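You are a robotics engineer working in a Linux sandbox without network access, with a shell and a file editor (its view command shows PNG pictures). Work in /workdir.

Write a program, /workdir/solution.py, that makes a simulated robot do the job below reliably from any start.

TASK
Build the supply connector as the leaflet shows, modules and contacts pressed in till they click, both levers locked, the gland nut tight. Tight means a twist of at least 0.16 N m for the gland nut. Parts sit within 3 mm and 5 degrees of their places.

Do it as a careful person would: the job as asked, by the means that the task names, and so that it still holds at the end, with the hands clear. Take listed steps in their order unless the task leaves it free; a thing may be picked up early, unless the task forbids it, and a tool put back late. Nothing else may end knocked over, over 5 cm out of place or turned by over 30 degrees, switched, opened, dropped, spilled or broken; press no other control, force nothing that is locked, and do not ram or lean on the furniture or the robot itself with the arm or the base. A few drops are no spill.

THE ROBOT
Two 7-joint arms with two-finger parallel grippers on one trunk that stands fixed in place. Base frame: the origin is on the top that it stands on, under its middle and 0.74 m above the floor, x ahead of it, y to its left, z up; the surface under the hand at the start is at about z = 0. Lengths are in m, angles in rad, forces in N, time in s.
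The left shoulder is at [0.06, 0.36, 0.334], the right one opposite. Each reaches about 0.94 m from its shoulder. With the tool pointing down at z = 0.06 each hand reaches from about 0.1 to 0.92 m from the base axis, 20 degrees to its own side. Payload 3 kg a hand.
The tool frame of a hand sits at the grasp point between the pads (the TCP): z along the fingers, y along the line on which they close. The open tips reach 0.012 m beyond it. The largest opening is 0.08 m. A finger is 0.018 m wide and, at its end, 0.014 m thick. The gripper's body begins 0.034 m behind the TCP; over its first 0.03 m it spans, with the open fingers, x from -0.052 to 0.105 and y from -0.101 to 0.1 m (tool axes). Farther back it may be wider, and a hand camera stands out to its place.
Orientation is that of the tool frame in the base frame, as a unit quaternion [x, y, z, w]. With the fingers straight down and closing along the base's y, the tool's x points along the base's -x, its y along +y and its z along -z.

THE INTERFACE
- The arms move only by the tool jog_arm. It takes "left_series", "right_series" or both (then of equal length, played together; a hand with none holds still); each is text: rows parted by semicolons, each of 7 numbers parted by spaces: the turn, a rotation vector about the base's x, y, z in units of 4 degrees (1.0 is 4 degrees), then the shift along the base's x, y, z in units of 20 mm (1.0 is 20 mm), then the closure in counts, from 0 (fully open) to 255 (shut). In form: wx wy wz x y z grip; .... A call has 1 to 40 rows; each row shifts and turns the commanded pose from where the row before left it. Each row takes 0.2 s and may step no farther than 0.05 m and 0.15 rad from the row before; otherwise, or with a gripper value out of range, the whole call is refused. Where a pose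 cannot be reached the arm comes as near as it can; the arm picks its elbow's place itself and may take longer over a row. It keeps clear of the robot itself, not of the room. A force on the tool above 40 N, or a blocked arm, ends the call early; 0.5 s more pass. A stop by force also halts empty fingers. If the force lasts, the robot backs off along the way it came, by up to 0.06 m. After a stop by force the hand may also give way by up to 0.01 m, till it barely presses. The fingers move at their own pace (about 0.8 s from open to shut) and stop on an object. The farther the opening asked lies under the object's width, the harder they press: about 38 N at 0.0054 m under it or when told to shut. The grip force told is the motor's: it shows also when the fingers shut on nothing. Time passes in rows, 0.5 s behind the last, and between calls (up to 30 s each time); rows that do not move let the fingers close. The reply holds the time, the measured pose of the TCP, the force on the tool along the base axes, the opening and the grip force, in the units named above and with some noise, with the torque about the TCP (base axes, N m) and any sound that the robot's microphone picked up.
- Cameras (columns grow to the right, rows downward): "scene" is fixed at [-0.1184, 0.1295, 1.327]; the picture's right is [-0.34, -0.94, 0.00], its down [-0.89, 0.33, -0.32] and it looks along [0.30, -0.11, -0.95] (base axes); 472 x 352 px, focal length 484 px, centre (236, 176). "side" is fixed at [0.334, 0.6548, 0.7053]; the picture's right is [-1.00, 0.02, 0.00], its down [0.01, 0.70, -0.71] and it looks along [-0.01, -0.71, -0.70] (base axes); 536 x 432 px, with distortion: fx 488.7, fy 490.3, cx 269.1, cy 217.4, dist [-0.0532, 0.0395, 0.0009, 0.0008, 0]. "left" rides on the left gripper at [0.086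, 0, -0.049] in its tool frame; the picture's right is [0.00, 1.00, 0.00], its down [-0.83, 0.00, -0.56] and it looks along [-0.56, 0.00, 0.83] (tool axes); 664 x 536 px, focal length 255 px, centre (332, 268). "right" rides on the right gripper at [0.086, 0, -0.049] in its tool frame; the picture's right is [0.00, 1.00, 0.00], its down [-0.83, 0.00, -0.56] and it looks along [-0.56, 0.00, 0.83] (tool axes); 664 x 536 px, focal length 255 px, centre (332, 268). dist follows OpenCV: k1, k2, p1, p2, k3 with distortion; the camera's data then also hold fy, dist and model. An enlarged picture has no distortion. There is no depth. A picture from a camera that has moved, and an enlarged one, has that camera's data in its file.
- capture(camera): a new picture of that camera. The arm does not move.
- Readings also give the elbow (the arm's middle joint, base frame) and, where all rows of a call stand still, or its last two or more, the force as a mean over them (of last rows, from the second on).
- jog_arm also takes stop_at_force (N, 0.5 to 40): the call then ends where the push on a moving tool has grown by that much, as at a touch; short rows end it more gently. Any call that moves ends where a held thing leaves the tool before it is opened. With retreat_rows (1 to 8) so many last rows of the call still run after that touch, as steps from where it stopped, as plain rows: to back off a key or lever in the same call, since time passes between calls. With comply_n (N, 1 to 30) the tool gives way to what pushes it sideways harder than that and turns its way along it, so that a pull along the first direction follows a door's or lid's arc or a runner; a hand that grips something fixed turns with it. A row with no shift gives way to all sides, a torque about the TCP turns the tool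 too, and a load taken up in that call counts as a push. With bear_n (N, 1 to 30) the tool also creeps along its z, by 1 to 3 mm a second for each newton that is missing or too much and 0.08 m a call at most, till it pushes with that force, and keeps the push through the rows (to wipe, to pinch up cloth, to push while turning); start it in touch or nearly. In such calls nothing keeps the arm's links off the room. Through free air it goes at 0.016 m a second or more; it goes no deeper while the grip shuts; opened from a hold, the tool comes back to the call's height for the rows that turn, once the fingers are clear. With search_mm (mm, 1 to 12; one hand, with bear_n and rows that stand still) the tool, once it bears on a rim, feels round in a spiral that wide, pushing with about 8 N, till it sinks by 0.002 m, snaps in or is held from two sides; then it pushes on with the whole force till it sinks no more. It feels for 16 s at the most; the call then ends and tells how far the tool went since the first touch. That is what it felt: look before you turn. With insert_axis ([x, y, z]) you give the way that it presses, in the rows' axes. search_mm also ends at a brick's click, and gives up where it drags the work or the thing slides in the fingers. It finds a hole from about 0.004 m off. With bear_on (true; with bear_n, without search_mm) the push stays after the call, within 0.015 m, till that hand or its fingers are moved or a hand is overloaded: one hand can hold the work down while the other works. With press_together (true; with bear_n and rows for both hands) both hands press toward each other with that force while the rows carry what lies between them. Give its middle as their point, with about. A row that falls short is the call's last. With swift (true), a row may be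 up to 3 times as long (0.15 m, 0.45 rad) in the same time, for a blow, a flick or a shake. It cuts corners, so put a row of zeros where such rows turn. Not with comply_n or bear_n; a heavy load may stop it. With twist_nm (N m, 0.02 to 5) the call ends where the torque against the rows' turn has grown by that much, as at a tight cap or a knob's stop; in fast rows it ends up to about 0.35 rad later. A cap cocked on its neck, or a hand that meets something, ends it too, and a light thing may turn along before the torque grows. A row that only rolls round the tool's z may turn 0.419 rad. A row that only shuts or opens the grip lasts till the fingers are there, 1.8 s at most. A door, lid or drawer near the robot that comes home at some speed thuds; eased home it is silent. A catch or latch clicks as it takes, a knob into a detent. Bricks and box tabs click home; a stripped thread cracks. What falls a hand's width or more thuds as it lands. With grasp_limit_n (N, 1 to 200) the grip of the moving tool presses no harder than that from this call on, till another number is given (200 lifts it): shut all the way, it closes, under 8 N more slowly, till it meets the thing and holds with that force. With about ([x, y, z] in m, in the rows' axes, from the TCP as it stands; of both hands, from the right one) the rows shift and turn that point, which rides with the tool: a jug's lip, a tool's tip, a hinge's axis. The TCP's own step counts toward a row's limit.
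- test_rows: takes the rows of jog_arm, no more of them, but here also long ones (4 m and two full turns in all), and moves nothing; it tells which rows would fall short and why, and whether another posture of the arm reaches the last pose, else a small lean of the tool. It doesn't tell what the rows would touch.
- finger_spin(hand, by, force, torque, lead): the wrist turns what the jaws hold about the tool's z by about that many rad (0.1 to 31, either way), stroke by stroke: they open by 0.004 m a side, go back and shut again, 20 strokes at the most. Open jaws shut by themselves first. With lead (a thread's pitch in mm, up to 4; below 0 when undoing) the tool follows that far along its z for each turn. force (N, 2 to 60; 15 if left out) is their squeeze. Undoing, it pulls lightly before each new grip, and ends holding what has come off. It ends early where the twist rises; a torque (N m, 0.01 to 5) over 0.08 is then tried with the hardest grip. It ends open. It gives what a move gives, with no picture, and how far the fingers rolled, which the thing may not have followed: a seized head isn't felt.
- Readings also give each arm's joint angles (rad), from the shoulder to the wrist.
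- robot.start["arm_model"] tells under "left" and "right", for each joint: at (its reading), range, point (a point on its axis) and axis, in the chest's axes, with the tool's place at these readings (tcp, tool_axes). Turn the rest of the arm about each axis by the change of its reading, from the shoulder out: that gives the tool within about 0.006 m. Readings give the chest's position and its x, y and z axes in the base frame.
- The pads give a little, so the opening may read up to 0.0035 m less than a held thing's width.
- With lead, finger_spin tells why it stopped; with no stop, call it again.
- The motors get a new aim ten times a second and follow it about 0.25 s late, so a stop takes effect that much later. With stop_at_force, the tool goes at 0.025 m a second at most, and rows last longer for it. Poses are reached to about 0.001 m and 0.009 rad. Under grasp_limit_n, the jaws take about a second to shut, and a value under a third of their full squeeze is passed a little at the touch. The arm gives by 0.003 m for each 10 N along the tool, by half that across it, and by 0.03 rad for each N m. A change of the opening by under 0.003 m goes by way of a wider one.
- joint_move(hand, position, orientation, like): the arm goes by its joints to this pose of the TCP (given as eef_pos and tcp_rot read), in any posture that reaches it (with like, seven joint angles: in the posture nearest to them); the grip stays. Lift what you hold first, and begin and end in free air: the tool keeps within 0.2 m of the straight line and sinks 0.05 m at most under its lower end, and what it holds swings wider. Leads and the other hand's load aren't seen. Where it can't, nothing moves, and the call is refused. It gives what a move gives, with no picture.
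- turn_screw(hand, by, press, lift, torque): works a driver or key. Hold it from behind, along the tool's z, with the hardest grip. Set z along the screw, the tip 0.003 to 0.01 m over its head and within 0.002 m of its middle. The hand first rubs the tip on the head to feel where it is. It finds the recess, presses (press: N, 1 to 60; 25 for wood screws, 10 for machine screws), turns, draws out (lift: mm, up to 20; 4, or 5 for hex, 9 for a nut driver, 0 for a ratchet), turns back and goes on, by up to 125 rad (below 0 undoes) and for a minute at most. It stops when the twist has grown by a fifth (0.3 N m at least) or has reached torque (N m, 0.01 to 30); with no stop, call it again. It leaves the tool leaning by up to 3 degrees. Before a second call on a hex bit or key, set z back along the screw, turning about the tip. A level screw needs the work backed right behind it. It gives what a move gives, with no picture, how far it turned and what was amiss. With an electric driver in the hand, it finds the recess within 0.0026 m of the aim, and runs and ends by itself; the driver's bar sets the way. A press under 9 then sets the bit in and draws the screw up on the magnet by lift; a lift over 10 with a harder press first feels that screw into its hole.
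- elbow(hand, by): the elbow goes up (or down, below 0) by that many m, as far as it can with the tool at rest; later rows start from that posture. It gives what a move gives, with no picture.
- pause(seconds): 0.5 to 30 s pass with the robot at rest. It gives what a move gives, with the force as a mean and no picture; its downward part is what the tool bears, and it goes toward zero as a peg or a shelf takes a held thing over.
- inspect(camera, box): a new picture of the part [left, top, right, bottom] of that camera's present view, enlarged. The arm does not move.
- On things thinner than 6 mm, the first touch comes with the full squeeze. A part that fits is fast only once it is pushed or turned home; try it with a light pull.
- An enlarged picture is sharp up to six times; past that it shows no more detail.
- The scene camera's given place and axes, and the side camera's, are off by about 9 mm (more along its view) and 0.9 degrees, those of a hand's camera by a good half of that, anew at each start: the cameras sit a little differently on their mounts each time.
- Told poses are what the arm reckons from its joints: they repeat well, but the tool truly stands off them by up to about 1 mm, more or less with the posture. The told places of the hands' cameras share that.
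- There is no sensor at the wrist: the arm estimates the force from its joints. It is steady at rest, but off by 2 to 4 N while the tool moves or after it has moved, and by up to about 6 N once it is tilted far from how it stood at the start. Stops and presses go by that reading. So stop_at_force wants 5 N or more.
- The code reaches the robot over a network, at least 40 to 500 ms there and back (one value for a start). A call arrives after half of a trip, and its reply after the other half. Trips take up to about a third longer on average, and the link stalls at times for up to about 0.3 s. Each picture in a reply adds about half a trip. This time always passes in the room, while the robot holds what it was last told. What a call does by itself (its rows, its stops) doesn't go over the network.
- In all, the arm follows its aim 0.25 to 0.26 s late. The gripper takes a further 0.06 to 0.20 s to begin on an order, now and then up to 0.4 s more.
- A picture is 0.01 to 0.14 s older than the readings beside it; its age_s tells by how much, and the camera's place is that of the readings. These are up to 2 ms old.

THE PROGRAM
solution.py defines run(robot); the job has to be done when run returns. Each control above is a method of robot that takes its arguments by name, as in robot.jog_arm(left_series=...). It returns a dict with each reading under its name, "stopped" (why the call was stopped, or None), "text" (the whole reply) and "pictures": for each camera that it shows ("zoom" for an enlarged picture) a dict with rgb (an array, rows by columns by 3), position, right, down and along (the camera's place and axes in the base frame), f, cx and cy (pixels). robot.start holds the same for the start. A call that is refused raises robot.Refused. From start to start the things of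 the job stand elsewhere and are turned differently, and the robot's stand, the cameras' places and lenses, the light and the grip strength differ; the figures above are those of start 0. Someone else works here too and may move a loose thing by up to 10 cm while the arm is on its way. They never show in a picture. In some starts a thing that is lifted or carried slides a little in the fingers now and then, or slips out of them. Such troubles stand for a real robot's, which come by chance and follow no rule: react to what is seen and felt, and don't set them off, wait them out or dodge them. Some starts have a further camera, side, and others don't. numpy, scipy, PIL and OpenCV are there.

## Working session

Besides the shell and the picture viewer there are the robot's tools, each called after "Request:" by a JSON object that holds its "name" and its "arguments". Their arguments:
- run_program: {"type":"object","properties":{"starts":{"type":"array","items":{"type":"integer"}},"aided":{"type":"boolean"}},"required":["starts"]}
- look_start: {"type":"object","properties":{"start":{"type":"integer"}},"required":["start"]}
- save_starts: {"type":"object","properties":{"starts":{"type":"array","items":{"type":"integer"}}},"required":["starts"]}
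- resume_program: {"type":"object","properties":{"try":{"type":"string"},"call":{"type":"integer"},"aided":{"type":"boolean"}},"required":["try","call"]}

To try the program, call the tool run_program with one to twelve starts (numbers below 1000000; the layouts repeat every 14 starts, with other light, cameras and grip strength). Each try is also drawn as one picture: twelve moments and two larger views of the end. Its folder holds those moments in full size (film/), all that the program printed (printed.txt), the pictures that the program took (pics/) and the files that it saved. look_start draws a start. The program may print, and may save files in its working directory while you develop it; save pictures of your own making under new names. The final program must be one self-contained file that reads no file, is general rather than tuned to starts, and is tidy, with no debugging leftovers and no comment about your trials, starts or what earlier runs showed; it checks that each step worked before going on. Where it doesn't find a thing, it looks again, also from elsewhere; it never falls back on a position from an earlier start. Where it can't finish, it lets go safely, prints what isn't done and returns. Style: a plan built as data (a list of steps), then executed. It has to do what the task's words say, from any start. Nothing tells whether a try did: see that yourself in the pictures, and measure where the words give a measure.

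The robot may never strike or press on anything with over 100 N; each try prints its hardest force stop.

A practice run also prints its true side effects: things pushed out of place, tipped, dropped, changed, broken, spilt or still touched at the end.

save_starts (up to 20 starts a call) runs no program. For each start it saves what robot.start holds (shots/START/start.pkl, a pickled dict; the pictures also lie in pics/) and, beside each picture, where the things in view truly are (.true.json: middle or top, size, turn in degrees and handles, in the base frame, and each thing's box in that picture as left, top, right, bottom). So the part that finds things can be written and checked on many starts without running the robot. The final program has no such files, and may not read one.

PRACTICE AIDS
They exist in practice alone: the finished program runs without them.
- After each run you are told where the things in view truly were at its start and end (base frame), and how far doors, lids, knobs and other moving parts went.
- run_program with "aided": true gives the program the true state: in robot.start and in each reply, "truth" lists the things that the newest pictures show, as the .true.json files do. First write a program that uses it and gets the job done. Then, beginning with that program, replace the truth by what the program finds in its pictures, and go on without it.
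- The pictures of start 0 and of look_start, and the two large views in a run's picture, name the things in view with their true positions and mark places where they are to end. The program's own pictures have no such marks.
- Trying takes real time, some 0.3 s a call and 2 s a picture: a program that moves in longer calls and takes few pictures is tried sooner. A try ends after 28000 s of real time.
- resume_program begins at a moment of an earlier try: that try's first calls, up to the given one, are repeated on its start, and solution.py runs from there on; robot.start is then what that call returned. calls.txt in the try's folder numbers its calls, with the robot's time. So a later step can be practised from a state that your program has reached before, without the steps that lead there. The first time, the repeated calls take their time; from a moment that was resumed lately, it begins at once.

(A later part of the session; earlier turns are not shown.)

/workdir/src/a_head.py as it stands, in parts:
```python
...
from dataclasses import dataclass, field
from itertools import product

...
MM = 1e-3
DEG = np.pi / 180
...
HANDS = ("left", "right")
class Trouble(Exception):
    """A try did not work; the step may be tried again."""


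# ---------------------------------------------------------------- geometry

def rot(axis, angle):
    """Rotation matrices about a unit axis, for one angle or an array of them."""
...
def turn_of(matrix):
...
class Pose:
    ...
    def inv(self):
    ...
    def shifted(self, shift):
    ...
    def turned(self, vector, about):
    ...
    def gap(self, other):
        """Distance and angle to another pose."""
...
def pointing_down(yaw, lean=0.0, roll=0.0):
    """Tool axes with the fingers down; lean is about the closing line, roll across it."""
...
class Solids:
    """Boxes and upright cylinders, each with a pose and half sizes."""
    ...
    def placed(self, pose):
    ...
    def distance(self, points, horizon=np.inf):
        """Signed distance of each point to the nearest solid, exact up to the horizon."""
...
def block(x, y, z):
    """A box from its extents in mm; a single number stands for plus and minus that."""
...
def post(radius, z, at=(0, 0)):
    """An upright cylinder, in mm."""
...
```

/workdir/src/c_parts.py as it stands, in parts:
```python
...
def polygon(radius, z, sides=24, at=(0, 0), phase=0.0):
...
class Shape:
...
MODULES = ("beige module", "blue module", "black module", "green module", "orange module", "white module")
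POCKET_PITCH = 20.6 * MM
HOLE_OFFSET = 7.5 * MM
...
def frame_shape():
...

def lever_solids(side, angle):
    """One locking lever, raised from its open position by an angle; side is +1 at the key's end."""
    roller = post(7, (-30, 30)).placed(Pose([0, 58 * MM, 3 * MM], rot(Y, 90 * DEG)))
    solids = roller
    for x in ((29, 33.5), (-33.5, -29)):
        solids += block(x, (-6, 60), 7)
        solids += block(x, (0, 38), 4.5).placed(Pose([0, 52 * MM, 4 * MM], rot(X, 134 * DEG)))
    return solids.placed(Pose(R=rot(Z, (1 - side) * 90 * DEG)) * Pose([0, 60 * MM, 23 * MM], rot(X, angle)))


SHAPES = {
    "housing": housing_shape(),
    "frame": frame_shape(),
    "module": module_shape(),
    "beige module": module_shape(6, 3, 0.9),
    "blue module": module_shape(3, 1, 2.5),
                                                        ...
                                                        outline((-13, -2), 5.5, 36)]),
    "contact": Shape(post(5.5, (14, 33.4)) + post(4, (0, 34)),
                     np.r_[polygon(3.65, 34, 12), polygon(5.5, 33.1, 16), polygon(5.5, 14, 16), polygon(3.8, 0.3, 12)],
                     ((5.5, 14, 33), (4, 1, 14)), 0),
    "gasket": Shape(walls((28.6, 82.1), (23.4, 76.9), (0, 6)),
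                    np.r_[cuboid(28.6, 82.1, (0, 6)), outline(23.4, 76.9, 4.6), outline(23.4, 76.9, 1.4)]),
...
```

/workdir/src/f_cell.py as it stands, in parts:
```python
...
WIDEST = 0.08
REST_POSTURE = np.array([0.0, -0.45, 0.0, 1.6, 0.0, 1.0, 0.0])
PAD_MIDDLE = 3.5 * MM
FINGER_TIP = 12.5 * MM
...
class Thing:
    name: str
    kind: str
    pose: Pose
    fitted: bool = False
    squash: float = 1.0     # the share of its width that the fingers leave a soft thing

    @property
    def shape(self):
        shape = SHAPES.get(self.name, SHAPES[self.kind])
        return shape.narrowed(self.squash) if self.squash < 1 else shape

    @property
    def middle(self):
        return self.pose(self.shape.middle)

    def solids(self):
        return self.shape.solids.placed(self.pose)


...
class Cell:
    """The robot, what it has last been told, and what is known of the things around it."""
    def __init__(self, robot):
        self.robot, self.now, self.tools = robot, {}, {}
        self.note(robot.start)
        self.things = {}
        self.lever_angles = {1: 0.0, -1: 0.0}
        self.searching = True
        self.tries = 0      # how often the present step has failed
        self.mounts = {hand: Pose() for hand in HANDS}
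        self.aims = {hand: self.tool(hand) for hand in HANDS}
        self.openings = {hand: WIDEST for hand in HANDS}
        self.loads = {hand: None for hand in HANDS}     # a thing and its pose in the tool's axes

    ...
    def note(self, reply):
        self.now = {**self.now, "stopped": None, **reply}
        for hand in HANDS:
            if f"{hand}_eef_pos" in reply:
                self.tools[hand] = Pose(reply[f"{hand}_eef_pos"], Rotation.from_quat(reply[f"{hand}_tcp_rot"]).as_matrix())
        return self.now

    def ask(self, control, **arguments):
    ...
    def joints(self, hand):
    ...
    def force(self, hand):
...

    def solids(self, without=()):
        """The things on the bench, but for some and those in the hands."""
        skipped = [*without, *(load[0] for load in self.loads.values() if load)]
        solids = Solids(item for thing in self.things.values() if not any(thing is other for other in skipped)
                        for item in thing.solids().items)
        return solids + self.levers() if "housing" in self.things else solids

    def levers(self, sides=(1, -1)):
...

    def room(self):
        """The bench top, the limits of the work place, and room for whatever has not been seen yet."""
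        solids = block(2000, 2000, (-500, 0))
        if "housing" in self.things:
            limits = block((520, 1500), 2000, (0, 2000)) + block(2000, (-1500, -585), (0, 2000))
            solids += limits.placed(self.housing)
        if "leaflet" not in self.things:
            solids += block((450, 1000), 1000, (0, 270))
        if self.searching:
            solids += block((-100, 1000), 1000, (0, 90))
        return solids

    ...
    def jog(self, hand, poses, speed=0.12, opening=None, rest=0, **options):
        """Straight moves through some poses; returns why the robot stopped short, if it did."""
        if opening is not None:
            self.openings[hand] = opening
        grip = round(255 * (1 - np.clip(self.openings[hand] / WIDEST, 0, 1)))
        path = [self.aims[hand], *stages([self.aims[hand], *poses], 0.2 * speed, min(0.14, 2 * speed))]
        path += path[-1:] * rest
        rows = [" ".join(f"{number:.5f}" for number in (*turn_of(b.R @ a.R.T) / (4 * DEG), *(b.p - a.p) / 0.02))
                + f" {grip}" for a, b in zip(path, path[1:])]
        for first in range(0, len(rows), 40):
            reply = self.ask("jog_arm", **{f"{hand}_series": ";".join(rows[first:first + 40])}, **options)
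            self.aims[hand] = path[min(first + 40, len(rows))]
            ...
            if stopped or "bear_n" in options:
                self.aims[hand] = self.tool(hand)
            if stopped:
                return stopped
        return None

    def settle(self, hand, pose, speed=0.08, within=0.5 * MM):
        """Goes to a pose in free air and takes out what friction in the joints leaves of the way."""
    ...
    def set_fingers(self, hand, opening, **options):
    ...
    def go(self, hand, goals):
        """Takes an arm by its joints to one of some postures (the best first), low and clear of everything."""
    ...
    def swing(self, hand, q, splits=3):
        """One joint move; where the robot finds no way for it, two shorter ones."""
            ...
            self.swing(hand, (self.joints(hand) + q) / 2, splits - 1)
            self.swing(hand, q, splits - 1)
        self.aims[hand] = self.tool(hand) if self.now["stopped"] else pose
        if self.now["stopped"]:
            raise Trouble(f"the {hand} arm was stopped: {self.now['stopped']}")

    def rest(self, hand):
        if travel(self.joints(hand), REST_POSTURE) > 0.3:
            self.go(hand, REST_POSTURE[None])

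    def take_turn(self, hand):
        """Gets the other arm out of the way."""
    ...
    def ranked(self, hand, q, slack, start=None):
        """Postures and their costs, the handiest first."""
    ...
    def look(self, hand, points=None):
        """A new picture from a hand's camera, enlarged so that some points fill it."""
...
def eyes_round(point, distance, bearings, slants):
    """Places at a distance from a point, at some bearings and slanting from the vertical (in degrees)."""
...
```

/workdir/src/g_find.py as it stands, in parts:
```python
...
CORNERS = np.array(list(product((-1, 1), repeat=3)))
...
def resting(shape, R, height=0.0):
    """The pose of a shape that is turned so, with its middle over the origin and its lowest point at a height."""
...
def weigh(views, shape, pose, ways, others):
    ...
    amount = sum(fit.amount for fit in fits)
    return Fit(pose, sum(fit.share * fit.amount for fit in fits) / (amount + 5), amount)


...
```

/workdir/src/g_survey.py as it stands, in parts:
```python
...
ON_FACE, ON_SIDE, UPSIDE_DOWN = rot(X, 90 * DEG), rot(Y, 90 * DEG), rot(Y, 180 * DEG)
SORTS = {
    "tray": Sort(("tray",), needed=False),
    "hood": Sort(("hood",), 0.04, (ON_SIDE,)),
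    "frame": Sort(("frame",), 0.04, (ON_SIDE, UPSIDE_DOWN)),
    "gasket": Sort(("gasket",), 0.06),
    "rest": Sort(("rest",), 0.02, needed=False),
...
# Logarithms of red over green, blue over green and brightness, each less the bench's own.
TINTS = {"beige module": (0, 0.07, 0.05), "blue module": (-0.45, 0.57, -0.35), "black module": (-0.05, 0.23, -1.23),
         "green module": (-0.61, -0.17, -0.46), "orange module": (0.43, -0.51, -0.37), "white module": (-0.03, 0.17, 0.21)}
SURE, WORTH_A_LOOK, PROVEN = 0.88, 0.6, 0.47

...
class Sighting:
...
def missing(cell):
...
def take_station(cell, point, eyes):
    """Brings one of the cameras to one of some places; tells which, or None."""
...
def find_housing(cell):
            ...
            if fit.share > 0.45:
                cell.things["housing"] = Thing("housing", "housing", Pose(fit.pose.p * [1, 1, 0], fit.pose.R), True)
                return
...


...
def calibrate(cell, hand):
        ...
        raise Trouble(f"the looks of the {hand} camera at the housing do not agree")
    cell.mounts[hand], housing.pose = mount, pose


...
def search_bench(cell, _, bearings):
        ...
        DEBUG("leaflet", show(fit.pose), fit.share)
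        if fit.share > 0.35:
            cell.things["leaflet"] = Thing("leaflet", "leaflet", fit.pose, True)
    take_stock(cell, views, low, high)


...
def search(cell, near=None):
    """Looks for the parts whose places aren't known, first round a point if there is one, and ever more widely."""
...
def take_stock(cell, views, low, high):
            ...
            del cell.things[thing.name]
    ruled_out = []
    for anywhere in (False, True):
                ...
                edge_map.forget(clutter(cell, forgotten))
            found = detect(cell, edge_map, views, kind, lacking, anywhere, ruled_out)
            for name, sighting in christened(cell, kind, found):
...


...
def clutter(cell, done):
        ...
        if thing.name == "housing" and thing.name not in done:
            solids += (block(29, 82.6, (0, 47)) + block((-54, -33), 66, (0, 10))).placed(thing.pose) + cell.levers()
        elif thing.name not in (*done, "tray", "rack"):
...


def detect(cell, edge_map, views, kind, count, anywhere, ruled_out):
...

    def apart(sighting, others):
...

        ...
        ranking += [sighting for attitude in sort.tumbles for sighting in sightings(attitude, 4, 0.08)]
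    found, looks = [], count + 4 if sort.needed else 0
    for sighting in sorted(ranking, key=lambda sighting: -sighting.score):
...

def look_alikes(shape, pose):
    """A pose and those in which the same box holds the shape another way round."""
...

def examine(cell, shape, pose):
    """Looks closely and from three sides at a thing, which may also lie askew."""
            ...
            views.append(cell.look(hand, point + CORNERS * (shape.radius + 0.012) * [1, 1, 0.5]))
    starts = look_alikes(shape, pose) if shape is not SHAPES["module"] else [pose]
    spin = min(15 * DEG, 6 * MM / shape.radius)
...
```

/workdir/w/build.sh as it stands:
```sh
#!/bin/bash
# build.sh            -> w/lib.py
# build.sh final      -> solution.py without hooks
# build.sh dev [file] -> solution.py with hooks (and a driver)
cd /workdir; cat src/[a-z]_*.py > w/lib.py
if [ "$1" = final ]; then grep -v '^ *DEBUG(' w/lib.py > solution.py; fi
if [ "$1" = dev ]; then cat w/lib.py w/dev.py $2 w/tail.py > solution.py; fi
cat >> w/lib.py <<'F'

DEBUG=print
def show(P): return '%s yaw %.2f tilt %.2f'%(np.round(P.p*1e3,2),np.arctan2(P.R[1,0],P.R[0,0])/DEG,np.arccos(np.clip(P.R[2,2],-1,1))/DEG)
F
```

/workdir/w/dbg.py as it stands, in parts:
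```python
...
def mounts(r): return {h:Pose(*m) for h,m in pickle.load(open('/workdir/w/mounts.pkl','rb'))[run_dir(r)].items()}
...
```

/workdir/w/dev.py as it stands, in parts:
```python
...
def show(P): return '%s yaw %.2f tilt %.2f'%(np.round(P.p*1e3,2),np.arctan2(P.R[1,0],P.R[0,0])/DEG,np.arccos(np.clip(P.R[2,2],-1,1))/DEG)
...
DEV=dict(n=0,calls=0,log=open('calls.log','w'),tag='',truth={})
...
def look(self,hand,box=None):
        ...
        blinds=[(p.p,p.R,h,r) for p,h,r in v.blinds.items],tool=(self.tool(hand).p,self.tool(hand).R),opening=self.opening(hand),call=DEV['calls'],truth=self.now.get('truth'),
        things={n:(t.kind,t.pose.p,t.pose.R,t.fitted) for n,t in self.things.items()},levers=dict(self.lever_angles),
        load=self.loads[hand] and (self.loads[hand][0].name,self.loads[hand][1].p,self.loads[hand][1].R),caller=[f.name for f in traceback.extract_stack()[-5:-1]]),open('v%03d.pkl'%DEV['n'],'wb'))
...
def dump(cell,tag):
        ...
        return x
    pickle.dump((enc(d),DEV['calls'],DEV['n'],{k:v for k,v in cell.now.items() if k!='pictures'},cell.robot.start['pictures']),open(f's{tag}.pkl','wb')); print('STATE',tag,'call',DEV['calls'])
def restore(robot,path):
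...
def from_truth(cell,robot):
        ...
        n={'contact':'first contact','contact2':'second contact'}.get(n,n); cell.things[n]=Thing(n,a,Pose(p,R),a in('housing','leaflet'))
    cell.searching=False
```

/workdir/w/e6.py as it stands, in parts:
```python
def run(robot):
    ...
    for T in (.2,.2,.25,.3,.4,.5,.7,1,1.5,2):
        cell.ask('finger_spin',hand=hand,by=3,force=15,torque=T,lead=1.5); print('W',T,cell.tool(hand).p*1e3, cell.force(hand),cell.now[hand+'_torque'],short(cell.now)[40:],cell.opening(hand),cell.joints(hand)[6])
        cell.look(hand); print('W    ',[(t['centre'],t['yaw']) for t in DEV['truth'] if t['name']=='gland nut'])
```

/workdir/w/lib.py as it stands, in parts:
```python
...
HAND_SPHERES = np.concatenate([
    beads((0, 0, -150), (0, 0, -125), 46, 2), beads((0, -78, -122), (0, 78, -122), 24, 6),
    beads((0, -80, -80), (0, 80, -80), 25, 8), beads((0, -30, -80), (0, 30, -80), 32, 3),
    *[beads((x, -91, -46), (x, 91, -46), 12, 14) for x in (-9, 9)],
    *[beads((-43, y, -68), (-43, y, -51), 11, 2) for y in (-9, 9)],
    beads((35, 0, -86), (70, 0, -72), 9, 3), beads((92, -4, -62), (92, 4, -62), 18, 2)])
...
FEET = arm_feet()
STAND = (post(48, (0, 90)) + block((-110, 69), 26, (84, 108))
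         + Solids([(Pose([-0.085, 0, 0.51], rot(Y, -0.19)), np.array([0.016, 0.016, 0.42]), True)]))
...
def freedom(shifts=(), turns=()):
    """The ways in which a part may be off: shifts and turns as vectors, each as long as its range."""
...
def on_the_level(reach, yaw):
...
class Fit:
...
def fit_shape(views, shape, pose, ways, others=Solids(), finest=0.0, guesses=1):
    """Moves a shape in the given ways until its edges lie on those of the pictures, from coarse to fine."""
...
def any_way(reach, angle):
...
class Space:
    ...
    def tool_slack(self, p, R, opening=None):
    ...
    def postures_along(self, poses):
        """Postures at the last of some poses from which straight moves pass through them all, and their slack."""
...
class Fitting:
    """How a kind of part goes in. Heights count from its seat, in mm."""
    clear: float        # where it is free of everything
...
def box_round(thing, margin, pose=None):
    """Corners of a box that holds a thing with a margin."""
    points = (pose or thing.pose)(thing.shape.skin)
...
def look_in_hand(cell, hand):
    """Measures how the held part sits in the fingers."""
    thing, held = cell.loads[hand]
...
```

View /workdir/w/v.png

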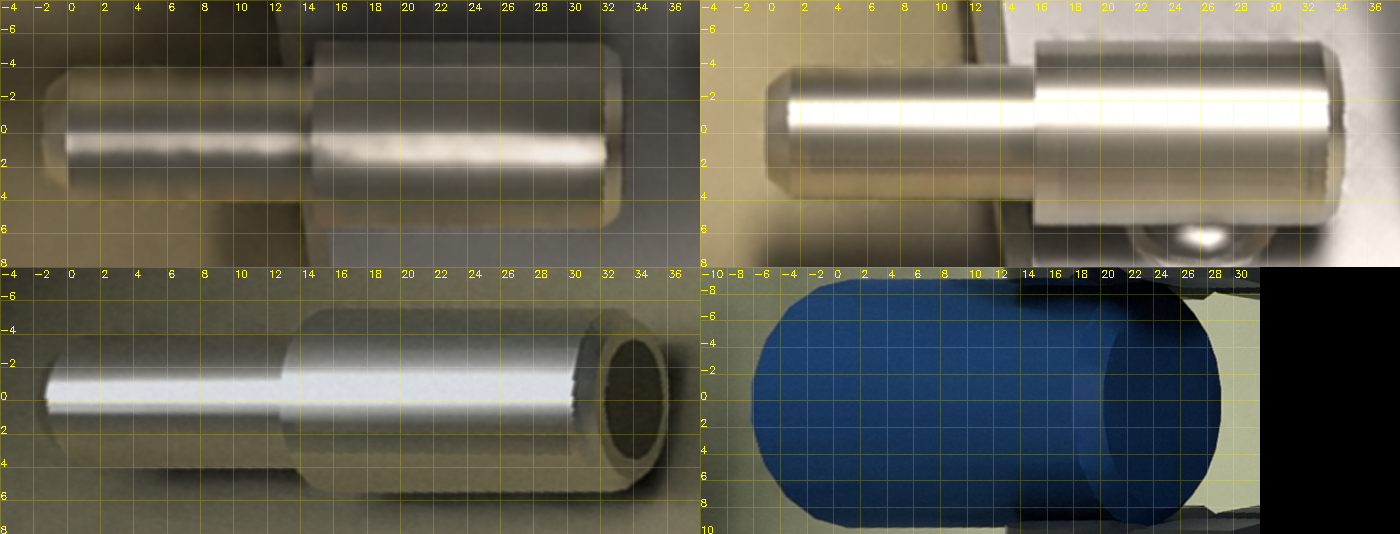

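```bash
cd /workdir && python - <<'E'
s=open('src/c_parts.py').read()
a=s.index('    "contact": Shape('); b=s.index('    "gasket": Shape(')
s=s[:a]+'''    "contact": Shape(post(5.5, (16, 33.2)) + post(4.5, (16, 34)) + post(4, (1, 16)) + post(2.8, (0, 16)),
                     np.r_[polygon(3.65, 34, 12), polygon(5.5, 33, 16), polygon(5.5, 16, 16), polygon(4, 1.2, 12)],
                     ((5.5, 16, 33), (4, 1.2, 16)), 0),
'''+s[b:]
a=s.index('def lever_solids('); b=s.index('SHAPES = {')
s=s[:a]+'''LEVERS = {"left lever": 0.0, "right lever": np.pi}
LEVER_TRAVEL = 48 * DEG
ROLLER = Pose([0, 58 * MM, 3 * MM], rot(Y, 90 * DEG))


def lever_shape():
    """A locking lever, in the axes of the roller that is its handle."""
    arms = Solids()
    for x in ((29, 33.5), (-33.5, -29)):
        arms += block(x, (-6, 60), 7) + block(x, (0, 38), 4.5).placed(Pose([0, 52 * MM, 4 * MM], rot(X, 134 * DEG)))
    return Shape(post(7, (-30, 30)) + arms.placed(ROLLER.inv()), np.r_[polygon(7, -29, 8), polygon(7, 29, 8)],
                 ((7, -28, 28),), 1)


def lever_pose(name, angle):
    """A lever in the housing's axes, raised from its open position by an angle."""
    return Pose(R=rot(Z, LEVERS[name])) * Pose([0, 60 * MM, 23 * MM], rot(X, angle)) * ROLLER


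'''+s[b:]
s=s.replace('''    "frame": frame_shape(),
''','''    "lever": lever_shape(),
    "frame": frame_shape(),
''')
open('src/c_parts.py','w').write(s)

s=open('src/f_cell.py').read()
s=s.replace('''        self.robot, self.now, self.tools = robot, {}, {}
''','''        self.robot, self.now, self.tools, self.clicks = robot, {}, {}, 0
''')
s=s.replace('''        self.lever_angles = {1: 0.0, -1: 0.0}
''','''        self.last_seen = None       # where the part that was lost last has been
''')
s=s.replace('''        self.now = {**self.now, "stopped": None, **reply}
''','''        self.now = {**self.now, "stopped": None, "text": "", **reply}
        self.clicks += sum("heard" in line and ("snap" in line or "click" in line) for line in self.now["text"].splitlines())
''')
a=s.index('    def solids(self, without=()):'); b=s.index('    def room(self):')
s=s[:a]+'''    def set_housing(self, pose):
        self.things["housing"] = Thing("housing", "housing", pose, True)
        self.things.update({name: Thing(name, "lever", pose * lever_pose(name, 0), True) for name in LEVERS})

    def solids(self, without=()):
        """The things on the bench, but for some and those in the hands."""
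        skipped = [*without, *(load[0] for load in self.loads.values() if load)]
        return Solids(item for thing in self.things.values() if not any(thing is other for other in skipped)
                      for item in thing.solids().items)

    def lose(self, thing, why):
        """Gives up what was known of a part's place."""
        for hand, load in self.loads.items():
            if load and load[0] is thing:
                thing.pose, self.loads[hand] = self.tool(hand) * load[1], None
        self.last_seen = thing.middle
        del self.things[thing.name]
        raise Lost(f"the {thing.name} {why}")

    def mind_load(self, hand, stopped):
        if self.loads[hand] and stopped:
            self.ask("pause", seconds=0.8)
        if self.loads[hand] and self.opening(hand) < 4 * MM:
            self.lose(self.loads[hand][0], "slipped out of the fingers")

'''+s[b:]
s=s.replace('''                self.aims[hand] = self.tool(hand)
            if stopped:
''','''                self.aims[hand] = self.tool(hand)
            self.mind_load(hand, stopped)
            if stopped:
''')
s=s.replace('''            self.swing(hand, q, splits - 1)
        self.aims[hand] = self.tool(hand) if self.now["stopped"] else pose
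        if self.now["stopped"]:
            raise Trouble(f"the {hand} arm was stopped: {self.now['stopped']}")
''','''            self.swing(hand, q, splits - 1)
            return
        stopped = self.now["stopped"]
        self.aims[hand] = self.tool(hand) if stopped else pose
        self.mind_load(hand, stopped)
        if stopped:
            raise Trouble(f"the {hand} arm was stopped: {stopped}")
''')
open('src/f_cell.py','w').write(s)
s=open('src/a_head.py').read()
s=s.replace('''    """A try did not work; the step may be tried again."""
''','''    """A try did not work; the step may be tried again."""


class Lost(Trouble):
    """A part is no longer where it was thought to be."""
''').replace("from itertools import product","from functools import cache\nfrom itertools import product")
open('src/a_head.py','w').write(s)

s=open('src/g_find.py').read()
s=s.replace("/ (amount + 5), amount)","/ (amount + 10), amount)")
open('src/g_find.py','w').write(s)
s=open('src/g_survey.py').read()
s=s.replace('''cell.things["housing"] = Thing("housing", "housing", Pose(fit.pose.p * [1, 1, 0], fit.pose.R), True)''','''cell.set_housing(Pose(fit.pose.p * [1, 1, 0], fit.pose.R))''')
s=s.replace("    cell.mounts[hand], housing.pose = mount, pose\n","    cell.mounts[hand] = mount\n    cell.set_housing(Pose(pose.p * [1, 1, 0], pose.R))\n")
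s=s.replace(".placed(thing.pose) + cell.levers()",".placed(thing.pose)")
s=s.replace('''"leaflet", "leaflet", fit.pose, True)''','''"leaflet", "leaflet", Pose(fit.pose.p * [1, 1, 0], fit.pose.R), True)''').replace("if fit.share > 0.35:","if fit.share > 0.3:")
s=s.replace("ruled_out = []","close_ups = []").replace("anywhere, ruled_out)","anywhere, close_ups)")
a=s.index('    found, looks = [], count'); b=s.index('def look_alikes')
s=s[:a]+'''    found, most = [], len(close_ups) + count + 3
    for sighting in sorted(ranking, key=lambda sighting: -sighting.score):
        if len(found) == count or sighting.score < WORTH_A_LOOK or not apart(sighting, found):
            continue
        DEBUG("  cand", kind, show(sighting.pose), "%.2f" % sighting.score)
        if sighting.score > (SURE if sort.needed else 0.75) and sighting.pose.R[2, 2] > 0.99 and not anywhere:
            found.append(sighting)
        elif sort.needed:
            middle = sighting.pose(shape.middle)
            closer = [views for point, size, views in close_ups if np.linalg.norm(point - middle) + shape.radius < size]
            if not closer and len(close_ups) < most:
                closer = [close_views(cell, shape, sighting.pose)]
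                close_ups.append((middle, shape.radius + 0.012, closer[0]))
            found += [better for better in (examine(views, shape, sighting.pose, solids) for views in closer[:1])
                      if better.score > PROVEN and apart(better, found)]
    return found


'''+s[b:]
a=s.index('def examine('); b=s.index('    starts = look_alikes(shape, pose) if')
s=s[:a]+'''def close_views(cell, shape, pose):
    """Close pictures of a thing from three sides; if it lies, two of them show its ends."""
    point, views = pose(shape.middle), []
    lying = abs(pose.R[2, 2]) < 0.9
    bearings = np.arctan2(pose.R[1, 2], pose.R[0, 2]) / DEG + np.array([0, 90, 180]) if lying else (180, 60, -60)
    for bearing in bearings:
        for spread, slants in (((-15, 0, 15), (46,)), ((-40, -20, 0, 20, 40), (25, 36)))[not lying:]:
            hand = take_station(cell, point, eyes_round(point, 0.23 + shape.radius, np.add(bearing, spread), slants))
            if hand:
                views.append(cell.look(hand, point + CORNERS * (shape.radius + 0.012) * [1, 1, 0.5]))
                break
    return views


def examine(views, shape, pose, solids):
    """Fits a thing, which may also lie askew, to some close pictures."""
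    point = pose(shape.middle)
'''+s[b:]
s=s.replace("SURE, WORTH_A_LOOK, PROVEN = 0.88, 0.6, 0.47","SURE, WORTH_A_LOOK, PROVEN = 0.86, 0.58, 0.47")
open('src/g_survey.py','w').write(s)
s=open('w/dev.py').read()
s=s.replace(",levers=dict(self.lever_angles),",",").replace("    cell.searching=False","    cell.searching=False; cell.set_housing(cell.housing)")
open('w/dev.py','w').write(s)
E
cat > src/h_grasps.py <<'E'


# ------------------------------------------------------------------ grasps

HOVER = 0.055
LEANS = np.radians([0, 15, 30, 40, 50, 60, 75, 90, 105, 120, 135, 150, 165, 180])
PLAYS = np.array([16, 10, 6]) * MM      # by how much the fingers open wider than a part that they take
LETTING_GO = 5 * MM
# For each kind: closing line, width, and places for the middle of the pads (mm, part's axes), each with a cost.
GRIPS = {
    "frame": [(X, 38.6, [(0, y, z, abs(y) / 30 + cost) for y in range(-56, 57, 14) for z, cost in ((20, 0), (22, 1), (9, 2))])],
    "module": [(X, 30, [(0, y, z, abs(y) / 5 + abs(z - 27) / 6) for z in (10, 20, 27, 32) for y in (-5.5, 0, 5.5)]),
               (Y, 18, [(x, 0, z, 2 + abs(x) / 6) for z in (10, 20, 30) for x in (-6, 0, 6)])],
    "contact": [(X, 11, [(0, y, z, y * y / 16 + abs(z - 28) / 6) for z in (24, 28, 32) for y in (0, -4, 4, -6, 6, -8, 8)])],
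    "gasket": [(X, 57.2, [(0, y, z, abs(y) / 40 + abs(z - 9.5)) for y in range(-60, 61, 10) for z in (9.5, 10.5)])],
    "hood": [(X, 55.4, [(0, y, 52, abs(y) / 10) for y in range(-36, 37, 12)])],
    "plug": [(X, 18.8, [(0, y, z, abs(y) / 2.5 + abs(z - 23) / 6) for z in (12, 18, 23) for y in (-5, 0, 5)])],
    "nut": [(X, 34, [(0, y, z, abs(y) / 2 + abs(z - 11.5) / 3) for z in (8, 11.5, 14) for y in (-5, 0, 5)]),
            (Y, 39.3, [(0, 0, 9, 4)])],
}


@dataclass
class Grasp:
    tool: Pose          # in the part's axes
    width: float
    cost: float


@dataclass
class Goals:
    """Poses that a part may be brought to, each with a surcharge, and the height from which it comes down to them."""
    poses: list
    surcharges: np.ndarray
    approach: float


@dataclass
class Pick:
    """How a hand takes a part."""
    hand: str
    grasp: Grasp
    pose: Pose          # the part's, among those in which it looks the same
    opening: float
    postures: np.ndarray


@cache
def grasps(kind):
    """The grasps in which the hand's body keeps off the part, the cheapest first."""
    found = []
    for line, width, spots in GRIPS[kind]:
        for (*spot, cost), lean, closing in product(spots, np.unique([LEANS, -LEANS]), (line, -line)):
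            along = rot(line, lean) @ -Z
            tool = Pose(np.array(spot) * MM - along * PAD_MIDDLE, np.c_[np.cross(closing, along), closing, along])
            if (SHAPES[kind].solids.distance(tool(HAND_SPHERES[:, :3])) - HAND_SPHERES[:, 3]).min() > 2 * MM:
                found.append(Grasp(tool, width * MM, cost + 3 * abs(lean)))
    return sorted(found, key=lambda grasp: grasp.cost)


def twins(thing, pose):
    """The poses in which a thing looks the same; a round one has its x level in the first."""
    if thing.shape.symmetry == 0:
        pose = pose * Pose(R=rot(Z, np.arctan2(-pose.R[2, 0], pose.R[2, 1] + 1e-9)))
    angles = np.linspace(0, 2 * np.pi, thing.shape.symmetry or 24, endpoint=False)
    poses = look_alikes(thing.shape, pose) if thing.kind in ("gasket", "plug") else [pose]
    return [pose * Pose(R=rot(Z, angle)) for pose in poses for angle in angles]


def room_costs(space, options, poses, play):
    """What it costs for want of room to use each grasp (rows) on a part at each of some poses; inf if it can't be."""
    part_p, part_R = np.array([pose.p for pose in poses]), np.array([pose.R for pose in poses])
    p = part_p + np.einsum("kij,nj->nki", part_R, [grasp.tool.p for grasp in options])
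    R = part_R @ np.array([grasp.tool.R for grasp in options])[:, None]
    widths = np.array([grasp.width for grasp in options])[:, None]
    slack = np.full(p.shape[:2], -1.0)
    for width in np.unique(widths):
        rows = (widths == width) & (R[..., 2, 2] < -0.4) & (np.abs(R[..., 2, 1]) < 0.4)
        for lift in (0, 0.4 * HOVER):
            if rows.any():
                there = space.tool_slack(p[rows] + Z * lift, R[rows], min(width + play, WIDEST))
                slack[rows] = np.minimum(slack[rows], there) if lift else there
                rows = rows & (slack > 0)
    return np.where(slack > 0, MM / (np.abs(slack) + MM) + 4 * np.abs(R[..., 2, 1]), np.inf)


def handiest(cell, space, tools, costs, approach, start=None):
    """Cost and number of the best of some tool poses that an arm can come down to, and its postures above it."""
    best = np.inf, None, None
    for k in np.argsort(costs)[:24]:
        if costs[k] < best[0] - 0.5:
            q, cost = cell.ranked(space.hand, *space.postures_along([tools[k], tools[k].shifted(Z * approach)]), start)
            if len(q) and costs[k] + 0.5 * cost[0] < best[0]:
                best = costs[k] + 0.5 * cost[0], k, q
    return best


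def plan_pick(cell, thing, goals):
    """The handiest way to take a thing so that it can be brought to one of some goals; None if there is none."""
    starts, random = twins(thing, thing.pose), np.random.default_rng(cell.tries)
    spaces = {hand: cell.space(hand, [thing], other_at_rest=True) for hand in HANDS}
    whims = dict(zip(HANDS, random.uniform(0, max(cell.tries - 1, 0), 2)))
    best_cost, best, options = np.inf, None, grasps(thing.kind)
    for first in range(0, len(options), 40):
        batch = [grasp for grasp in options[first:first + 40] if grasp.cost < best_cost - 1.5]
        if not batch:
            break
        taking = np.stack([room_costs(spaces["left"], batch, starts, play) + 0.7 * k for k, play in enumerate(PLAYS)], 2)
        usable = np.flatnonzero(np.isfinite(taking).any((1, 2)))
        if not len(usable):
            continue
        batch, taking = [batch[n] for n in usable], taking[usable]
        leaving = room_costs(spaces["left"], batch, goals.poses, LETTING_GO) + goals.surcharges
        own = [grasp.cost for grasp in batch] + random.uniform(0, max(cell.tries - 1, 0), len(batch))
        least = own + taking.min((1, 2)) + leaving.min(1)
        for n, hand in product(np.argsort(least)[:12], HANDS):
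            if least[n] + whims[hand] < best_cost - 1.5:
                grasp, space = batch[n], spaces[hand]
                cost, k, q = handiest(cell, space, [pose * grasp.tool for pose in starts], taking[n].min(1), HOVER, REST_POSTURE)
                if cost < np.inf:
                    tools = [pose * grasp.tool for pose in goals.poses]
                    cost += own[n] + whims[hand] + handiest(cell, space, tools, leaving[n], goals.approach, q[0])[0]
                if cost < best_cost:
                    opening = min(grasp.width + PLAYS[taking[n, k].argmin()], WIDEST)
                    best_cost, best = cost, Pick(hand, grasp, starts[k], opening, q)
    DEBUG("pick", thing.name, best and (best.hand, show(best.grasp.tool), round(best.opening * 1e3), round(best_cost, 1)))
    return best


def plan_delivery(cell, hand, goals):
    """The number of the best goal for the part as it sits in the fingers, and the postures above it; or Nones."""
    thing, held = cell.loads[hand]
    space, grasp = cell.space(hand), Grasp(held.inv(), max(cell.opening(hand), thing.width), 0)
    space.load = space.load[:0]
    costs = room_costs(space, [grasp], goals.poses, LETTING_GO)[0] + goals.surcharges
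    return handiest(cell, space, [pose * grasp.tool for pose in goals.poses], costs, goals.approach)[1:]


def free_spots(cell, thing, attitude):
    """Goals for putting a thing down in an attitude on open bench."""
    solids = cell.solids([thing]) + FEET + STAND
    places = np.array(list(product(np.arange(0.2, 0.49, 0.02), cell.housing.p[1] + np.arange(-0.44, 0.45, 0.02), [0.004])))
    room = solids.distance(places, 0.2) - thing.shape.radius
    merit = np.minimum(room, 0.06) - 0.04 * np.linalg.norm(places - thing.middle, axis=1)
    poses, surcharges = [], []
    for _ in range(4):
        k = merit.argmax()
        for yaw, spin in product(np.arange(12) * 30 * DEG, (0, np.pi) if attitude[2, 2] < 0.9 else (0,)):
            pose = resting(thing.shape, rot(Z, yaw) @ attitude @ rot(Z, spin)).shifted(places[k] * [1, 1, 0])
            if solids.distance(pose(thing.shape.skin), 0.02).min() > 8 * MM:
                poses.append(pose)
                surcharges.append(-20 * merit[k] + 1.2)
        merit = merit - 0.05 * (np.linalg.norm(places - places[k], axis=1) < 0.12)
    return Goals(poses or [thing.pose], np.array(surcharges or [0.0]), HOVER)
E
cat > src/i_skills.py <<'E'


# ---------------------------------------------------------------- handling

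@dataclass
class Fitting:
    """How a kind of part goes in. Heights count from its seat, in mm."""
    clear: float        # where it is free of everything
    mouth: float        # where it first meets its guide
    guided: float       # where it may be let go at the latest
    force: float        # how hard it is pressed home, in N
    pads: tuple         # for each press with the fingertips, the places (mm) where they may bear
    clicks: bool = False
    straddle: float = 0.0   # how far the fingers are open for that


FITTINGS = {
    "frame": Fitting(40, 9, 3, 8, ([(0, 41, 16.4)], [(0, -41, 16.4)])),
    "module": Fitting(52, 15, 7, 22, ([(0, 0, 36), (0, 3, 36), (0, -3, 36)],), True),
    "contact": Fitting(45, 16, 7, 25, ([(0, 0, 34), (3, 0, 34), (-3, 0, 34)],), True),
    "gasket": Fitting(80, 13, 7, 8, tuple([(0, side * y, 6) for y in (45, 35, 25)] for side in (1, -1)), straddle=0.049),
    "hood": Fitting(75, 7, 0, 10, ([(0, 45, 66)], [(0, -45, 66)])),
    "plug": Fitting(40, 14, 5, 8, ([(0, 0, 24)],)),
    "nut": Fitting(45, 8, 2, 4, ([(0, 0, 26)],)),
}
DOWN = [0.0, 0.0, -1.0]
SOFT_GRIP, FULL_GRIP = 2, 200      # N


def box_round(thing, margin, pose=None):
    """Corners of a box that holds a thing with a margin."""
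    points = (pose or thing.pose)(thing.shape.skin)
    return (points[:, None] + margin * np.r_[np.eye(3), -np.eye(3)]).reshape(-1, 3)


def convincing(cell, thing, fit):
    """Whether enough of a thing's edges show; a contact mirrors its surroundings and shows fewer."""
    return fit.share > (0.3 if thing.kind == "contact" else 0.4) - 0.03 * min(cell.tries, 4) and fit.amount > 8


def look_in_hand(cell, hand):
    """Measures how the held part sits in the fingers."""
    thing, held = cell.loads[hand]
    if thing.kind == "gasket":
        thing.squash = min((cell.opening(hand) + 1.2 * MM) / thing.width, 1)
    view = cell.look(hand, box_round(thing, 12 * MM, cell.tool(hand) * held))
    tool, others = cell.tool(hand), cell.solids()

    def fitted(shift, angle):
        start = (tool * held).turned(tool.R[:, 1] * angle, tool(Z * PAD_MIDDLE)).shifted(shift)
        slides = freedom(tool.R.T * np.array([[5], [1], [5]]) * MM, [tool.R[:, 1] * 7 * DEG])
        fit = fit_shape([view], thing.shape, start, slides, others, guesses=2)
        return fit_shape([view], thing.shape, fit.pose, any_way(0.7 * MM, 0.7 * DEG), others, guesses=0)

    fit = fitted(0 * Z, 0)
    if fit.share < 0.5:
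        slid = max((fitted(-Z * drop * MM, angle * DEG) for drop in (0, 9) for angle in (-26, -13, 0, 13, 26)),
                   key=lambda fit: fit.share)
        fit = slid if slid.share > fit.share + 0.06 else fit
    now = tool.inv() * fit.pose
    DEBUG("held", thing.name, "moved", ((now(thing.shape.middle) - held(thing.shape.middle)) * 1e3).round(1), (turn_of(now.R @ held.R.T) / DEG).round(1), "%.2f %d" % (fit.share, fit.amount))
    if not convincing(cell, thing, fit):
        raise Trouble(f"the {thing.name} does not sit in the fingers as it should")
    cell.loads[hand] = thing, now


def look_at_host(cell, hand, host):
    """Where a fitted thing stands as a camera sees it from where it is."""
    view = cell.look(hand, box_round(host, 3 * MM))
    return host_in(cell, hand, view, host)


def host_in(cell, hand, view, host):
    others = cell.solids([host])
    if cell.loads[hand]:
        others += cell.loads[hand][0].shape.solids.placed(cell.tool(hand) * cell.loads[hand][1])
    ways = freedom([X * 2.5 * MM, Y * 2.5 * MM, Z * 0.7 * MM], [Z * DEG])
    fit = fit_shape([view], host.shape, host.pose, ways, others, guesses=2)
    DEBUG("host", host.name, show(fit.pose), "moved", ((fit.pose.p - host.pose.p) * 1e3).round(1), "%.2f %d" % (fit.share, fit.amount))
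    return fit.pose if fit.share > 0.3 and fit.amount > 8 else host.pose


def rise(cell, hand, height=HOVER):
    """Straight up from where the hand is, as far as the arm reaches."""
    cell.jog(hand, [cell.aims[hand].shifted(Z * height)], 0.07, rest=1)


def let_go(cell, hand):
    thing, held = cell.loads[hand]
    thing.pose, thing.squash, cell.loads[hand] = cell.tool(hand) * held, 1.0, None
    cell.aims[hand] = cell.tool(hand)
    cell.set_fingers(hand, max(cell.opening(hand), thing.width) + LETTING_GO, grasp_limit_n=FULL_GRIP)
    rise(cell, hand)


def take(cell, thing, pick):
    """Looks at a part from above it, grips it and lifts it."""
    hand, thing.pose, thing.width = pick.hand, pick.pose, pick.grasp.width
    cell.take_turn(hand)
    cell.set_fingers(hand, pick.opening, grasp_limit_n=FULL_GRIP)
    cell.go(hand, pick.postures)
    view = cell.look(hand, box_round(thing, 14 * MM))
    ways = on_the_level(6 * MM, min(10 * DEG, 6 * MM / thing.shape.radius))
    fit = fit_shape([view], thing.shape, thing.pose, ways, cell.solids([thing]), guesses=3)
    DEBUG("loose", thing.name, show(fit.pose), "moved", ((fit.pose.p - thing.pose.p) * 1e3).round(1), "%.2f %d" % (fit.share, fit.amount))
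    if not convincing(cell, thing, fit):
        cell.lose(thing, "is not where it was")
    thing.pose = fit.pose if thing.shape.symmetry or fit.pose.R[2, 2] < 0.99 else Pose(fit.pose.p, thing.pose.R)
    if np.linalg.norm(thing.middle - pick.pose(thing.shape.middle)) > 5 * MM:
        raise Trouble(f"the {thing.name} has shifted")
    grip = thing.pose * pick.grasp.tool
    cell.settle(hand, grip.shifted(Z * HOVER * 0.7), within=0.6 * MM)
    if cell.jog(hand, [grip], 0.025, rest=2, stop_at_force=8) and cell.tool(hand).gap(grip)[0] > 2.5 * MM:
        rise(cell, hand)
        cell.lose(thing, "was in the way of the fingers")
    width = cell.set_fingers(hand, 0, grasp_limit_n=SOFT_GRIP if thing.kind == "gasket" else FULL_GRIP)
    DEBUG("gripped", round(width * 1e3, 1), (cell.tool(hand).p - grip.p) * 1e3)
    if not (0.3 * thing.width if thing.kind == "gasket" else thing.width - 4.5 * MM) < width < thing.width + 2.5 * MM:
        cell.set_fingers(hand, pick.opening, grasp_limit_n=FULL_GRIP)
        rise(cell, hand)
        cell.lose(thing, "was not between the fingers")
    cell.loads[hand] = thing, cell.tool(hand).inv() * thing.pose
    rise(cell, hand)
    look_in_hand(cell, hand)


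def deliver(cell, hand, goals):
    """Brings the held part above the handiest of some goals; tells which."""
    number, q = plan_delivery(cell, hand, goals)
    if number is None:
        raise Trouble(f"the {cell.loads[hand][0].name} cannot be brought there as it is held")
    cell.go(hand, q)
    return number


def ways_to_lie(thing):
    """The attitudes in which a part may be put down, the most useful first."""
    if thing.kind == "contact":
        return [ON_FACE, np.eye(3)]
    return [np.eye(3), *SORTS[thing.kind].tumbles, UPSIDE_DOWN]


def put_down(cell, hand):
    """Sets the held part down on open bench."""
    thing = cell.loads[hand][0]
    for attitude in ways_to_lie(thing):
        goals = free_spots(cell, thing, attitude)
        number, q = plan_delivery(cell, hand, goals)
        if number is not None:
            break
    else:
        raise Trouble(f"there is no place to put the {thing.name} down")
    cell.go(hand, q)
    try:
        look_in_hand(cell, hand)
    except Trouble:
        print(f"Putting the {thing.name} down by feel.")
    home = goals.poses[number] * cell.loads[hand][1].inv()
    cell.jog(hand, [home.shifted(Z * 0.02)], 0.06)
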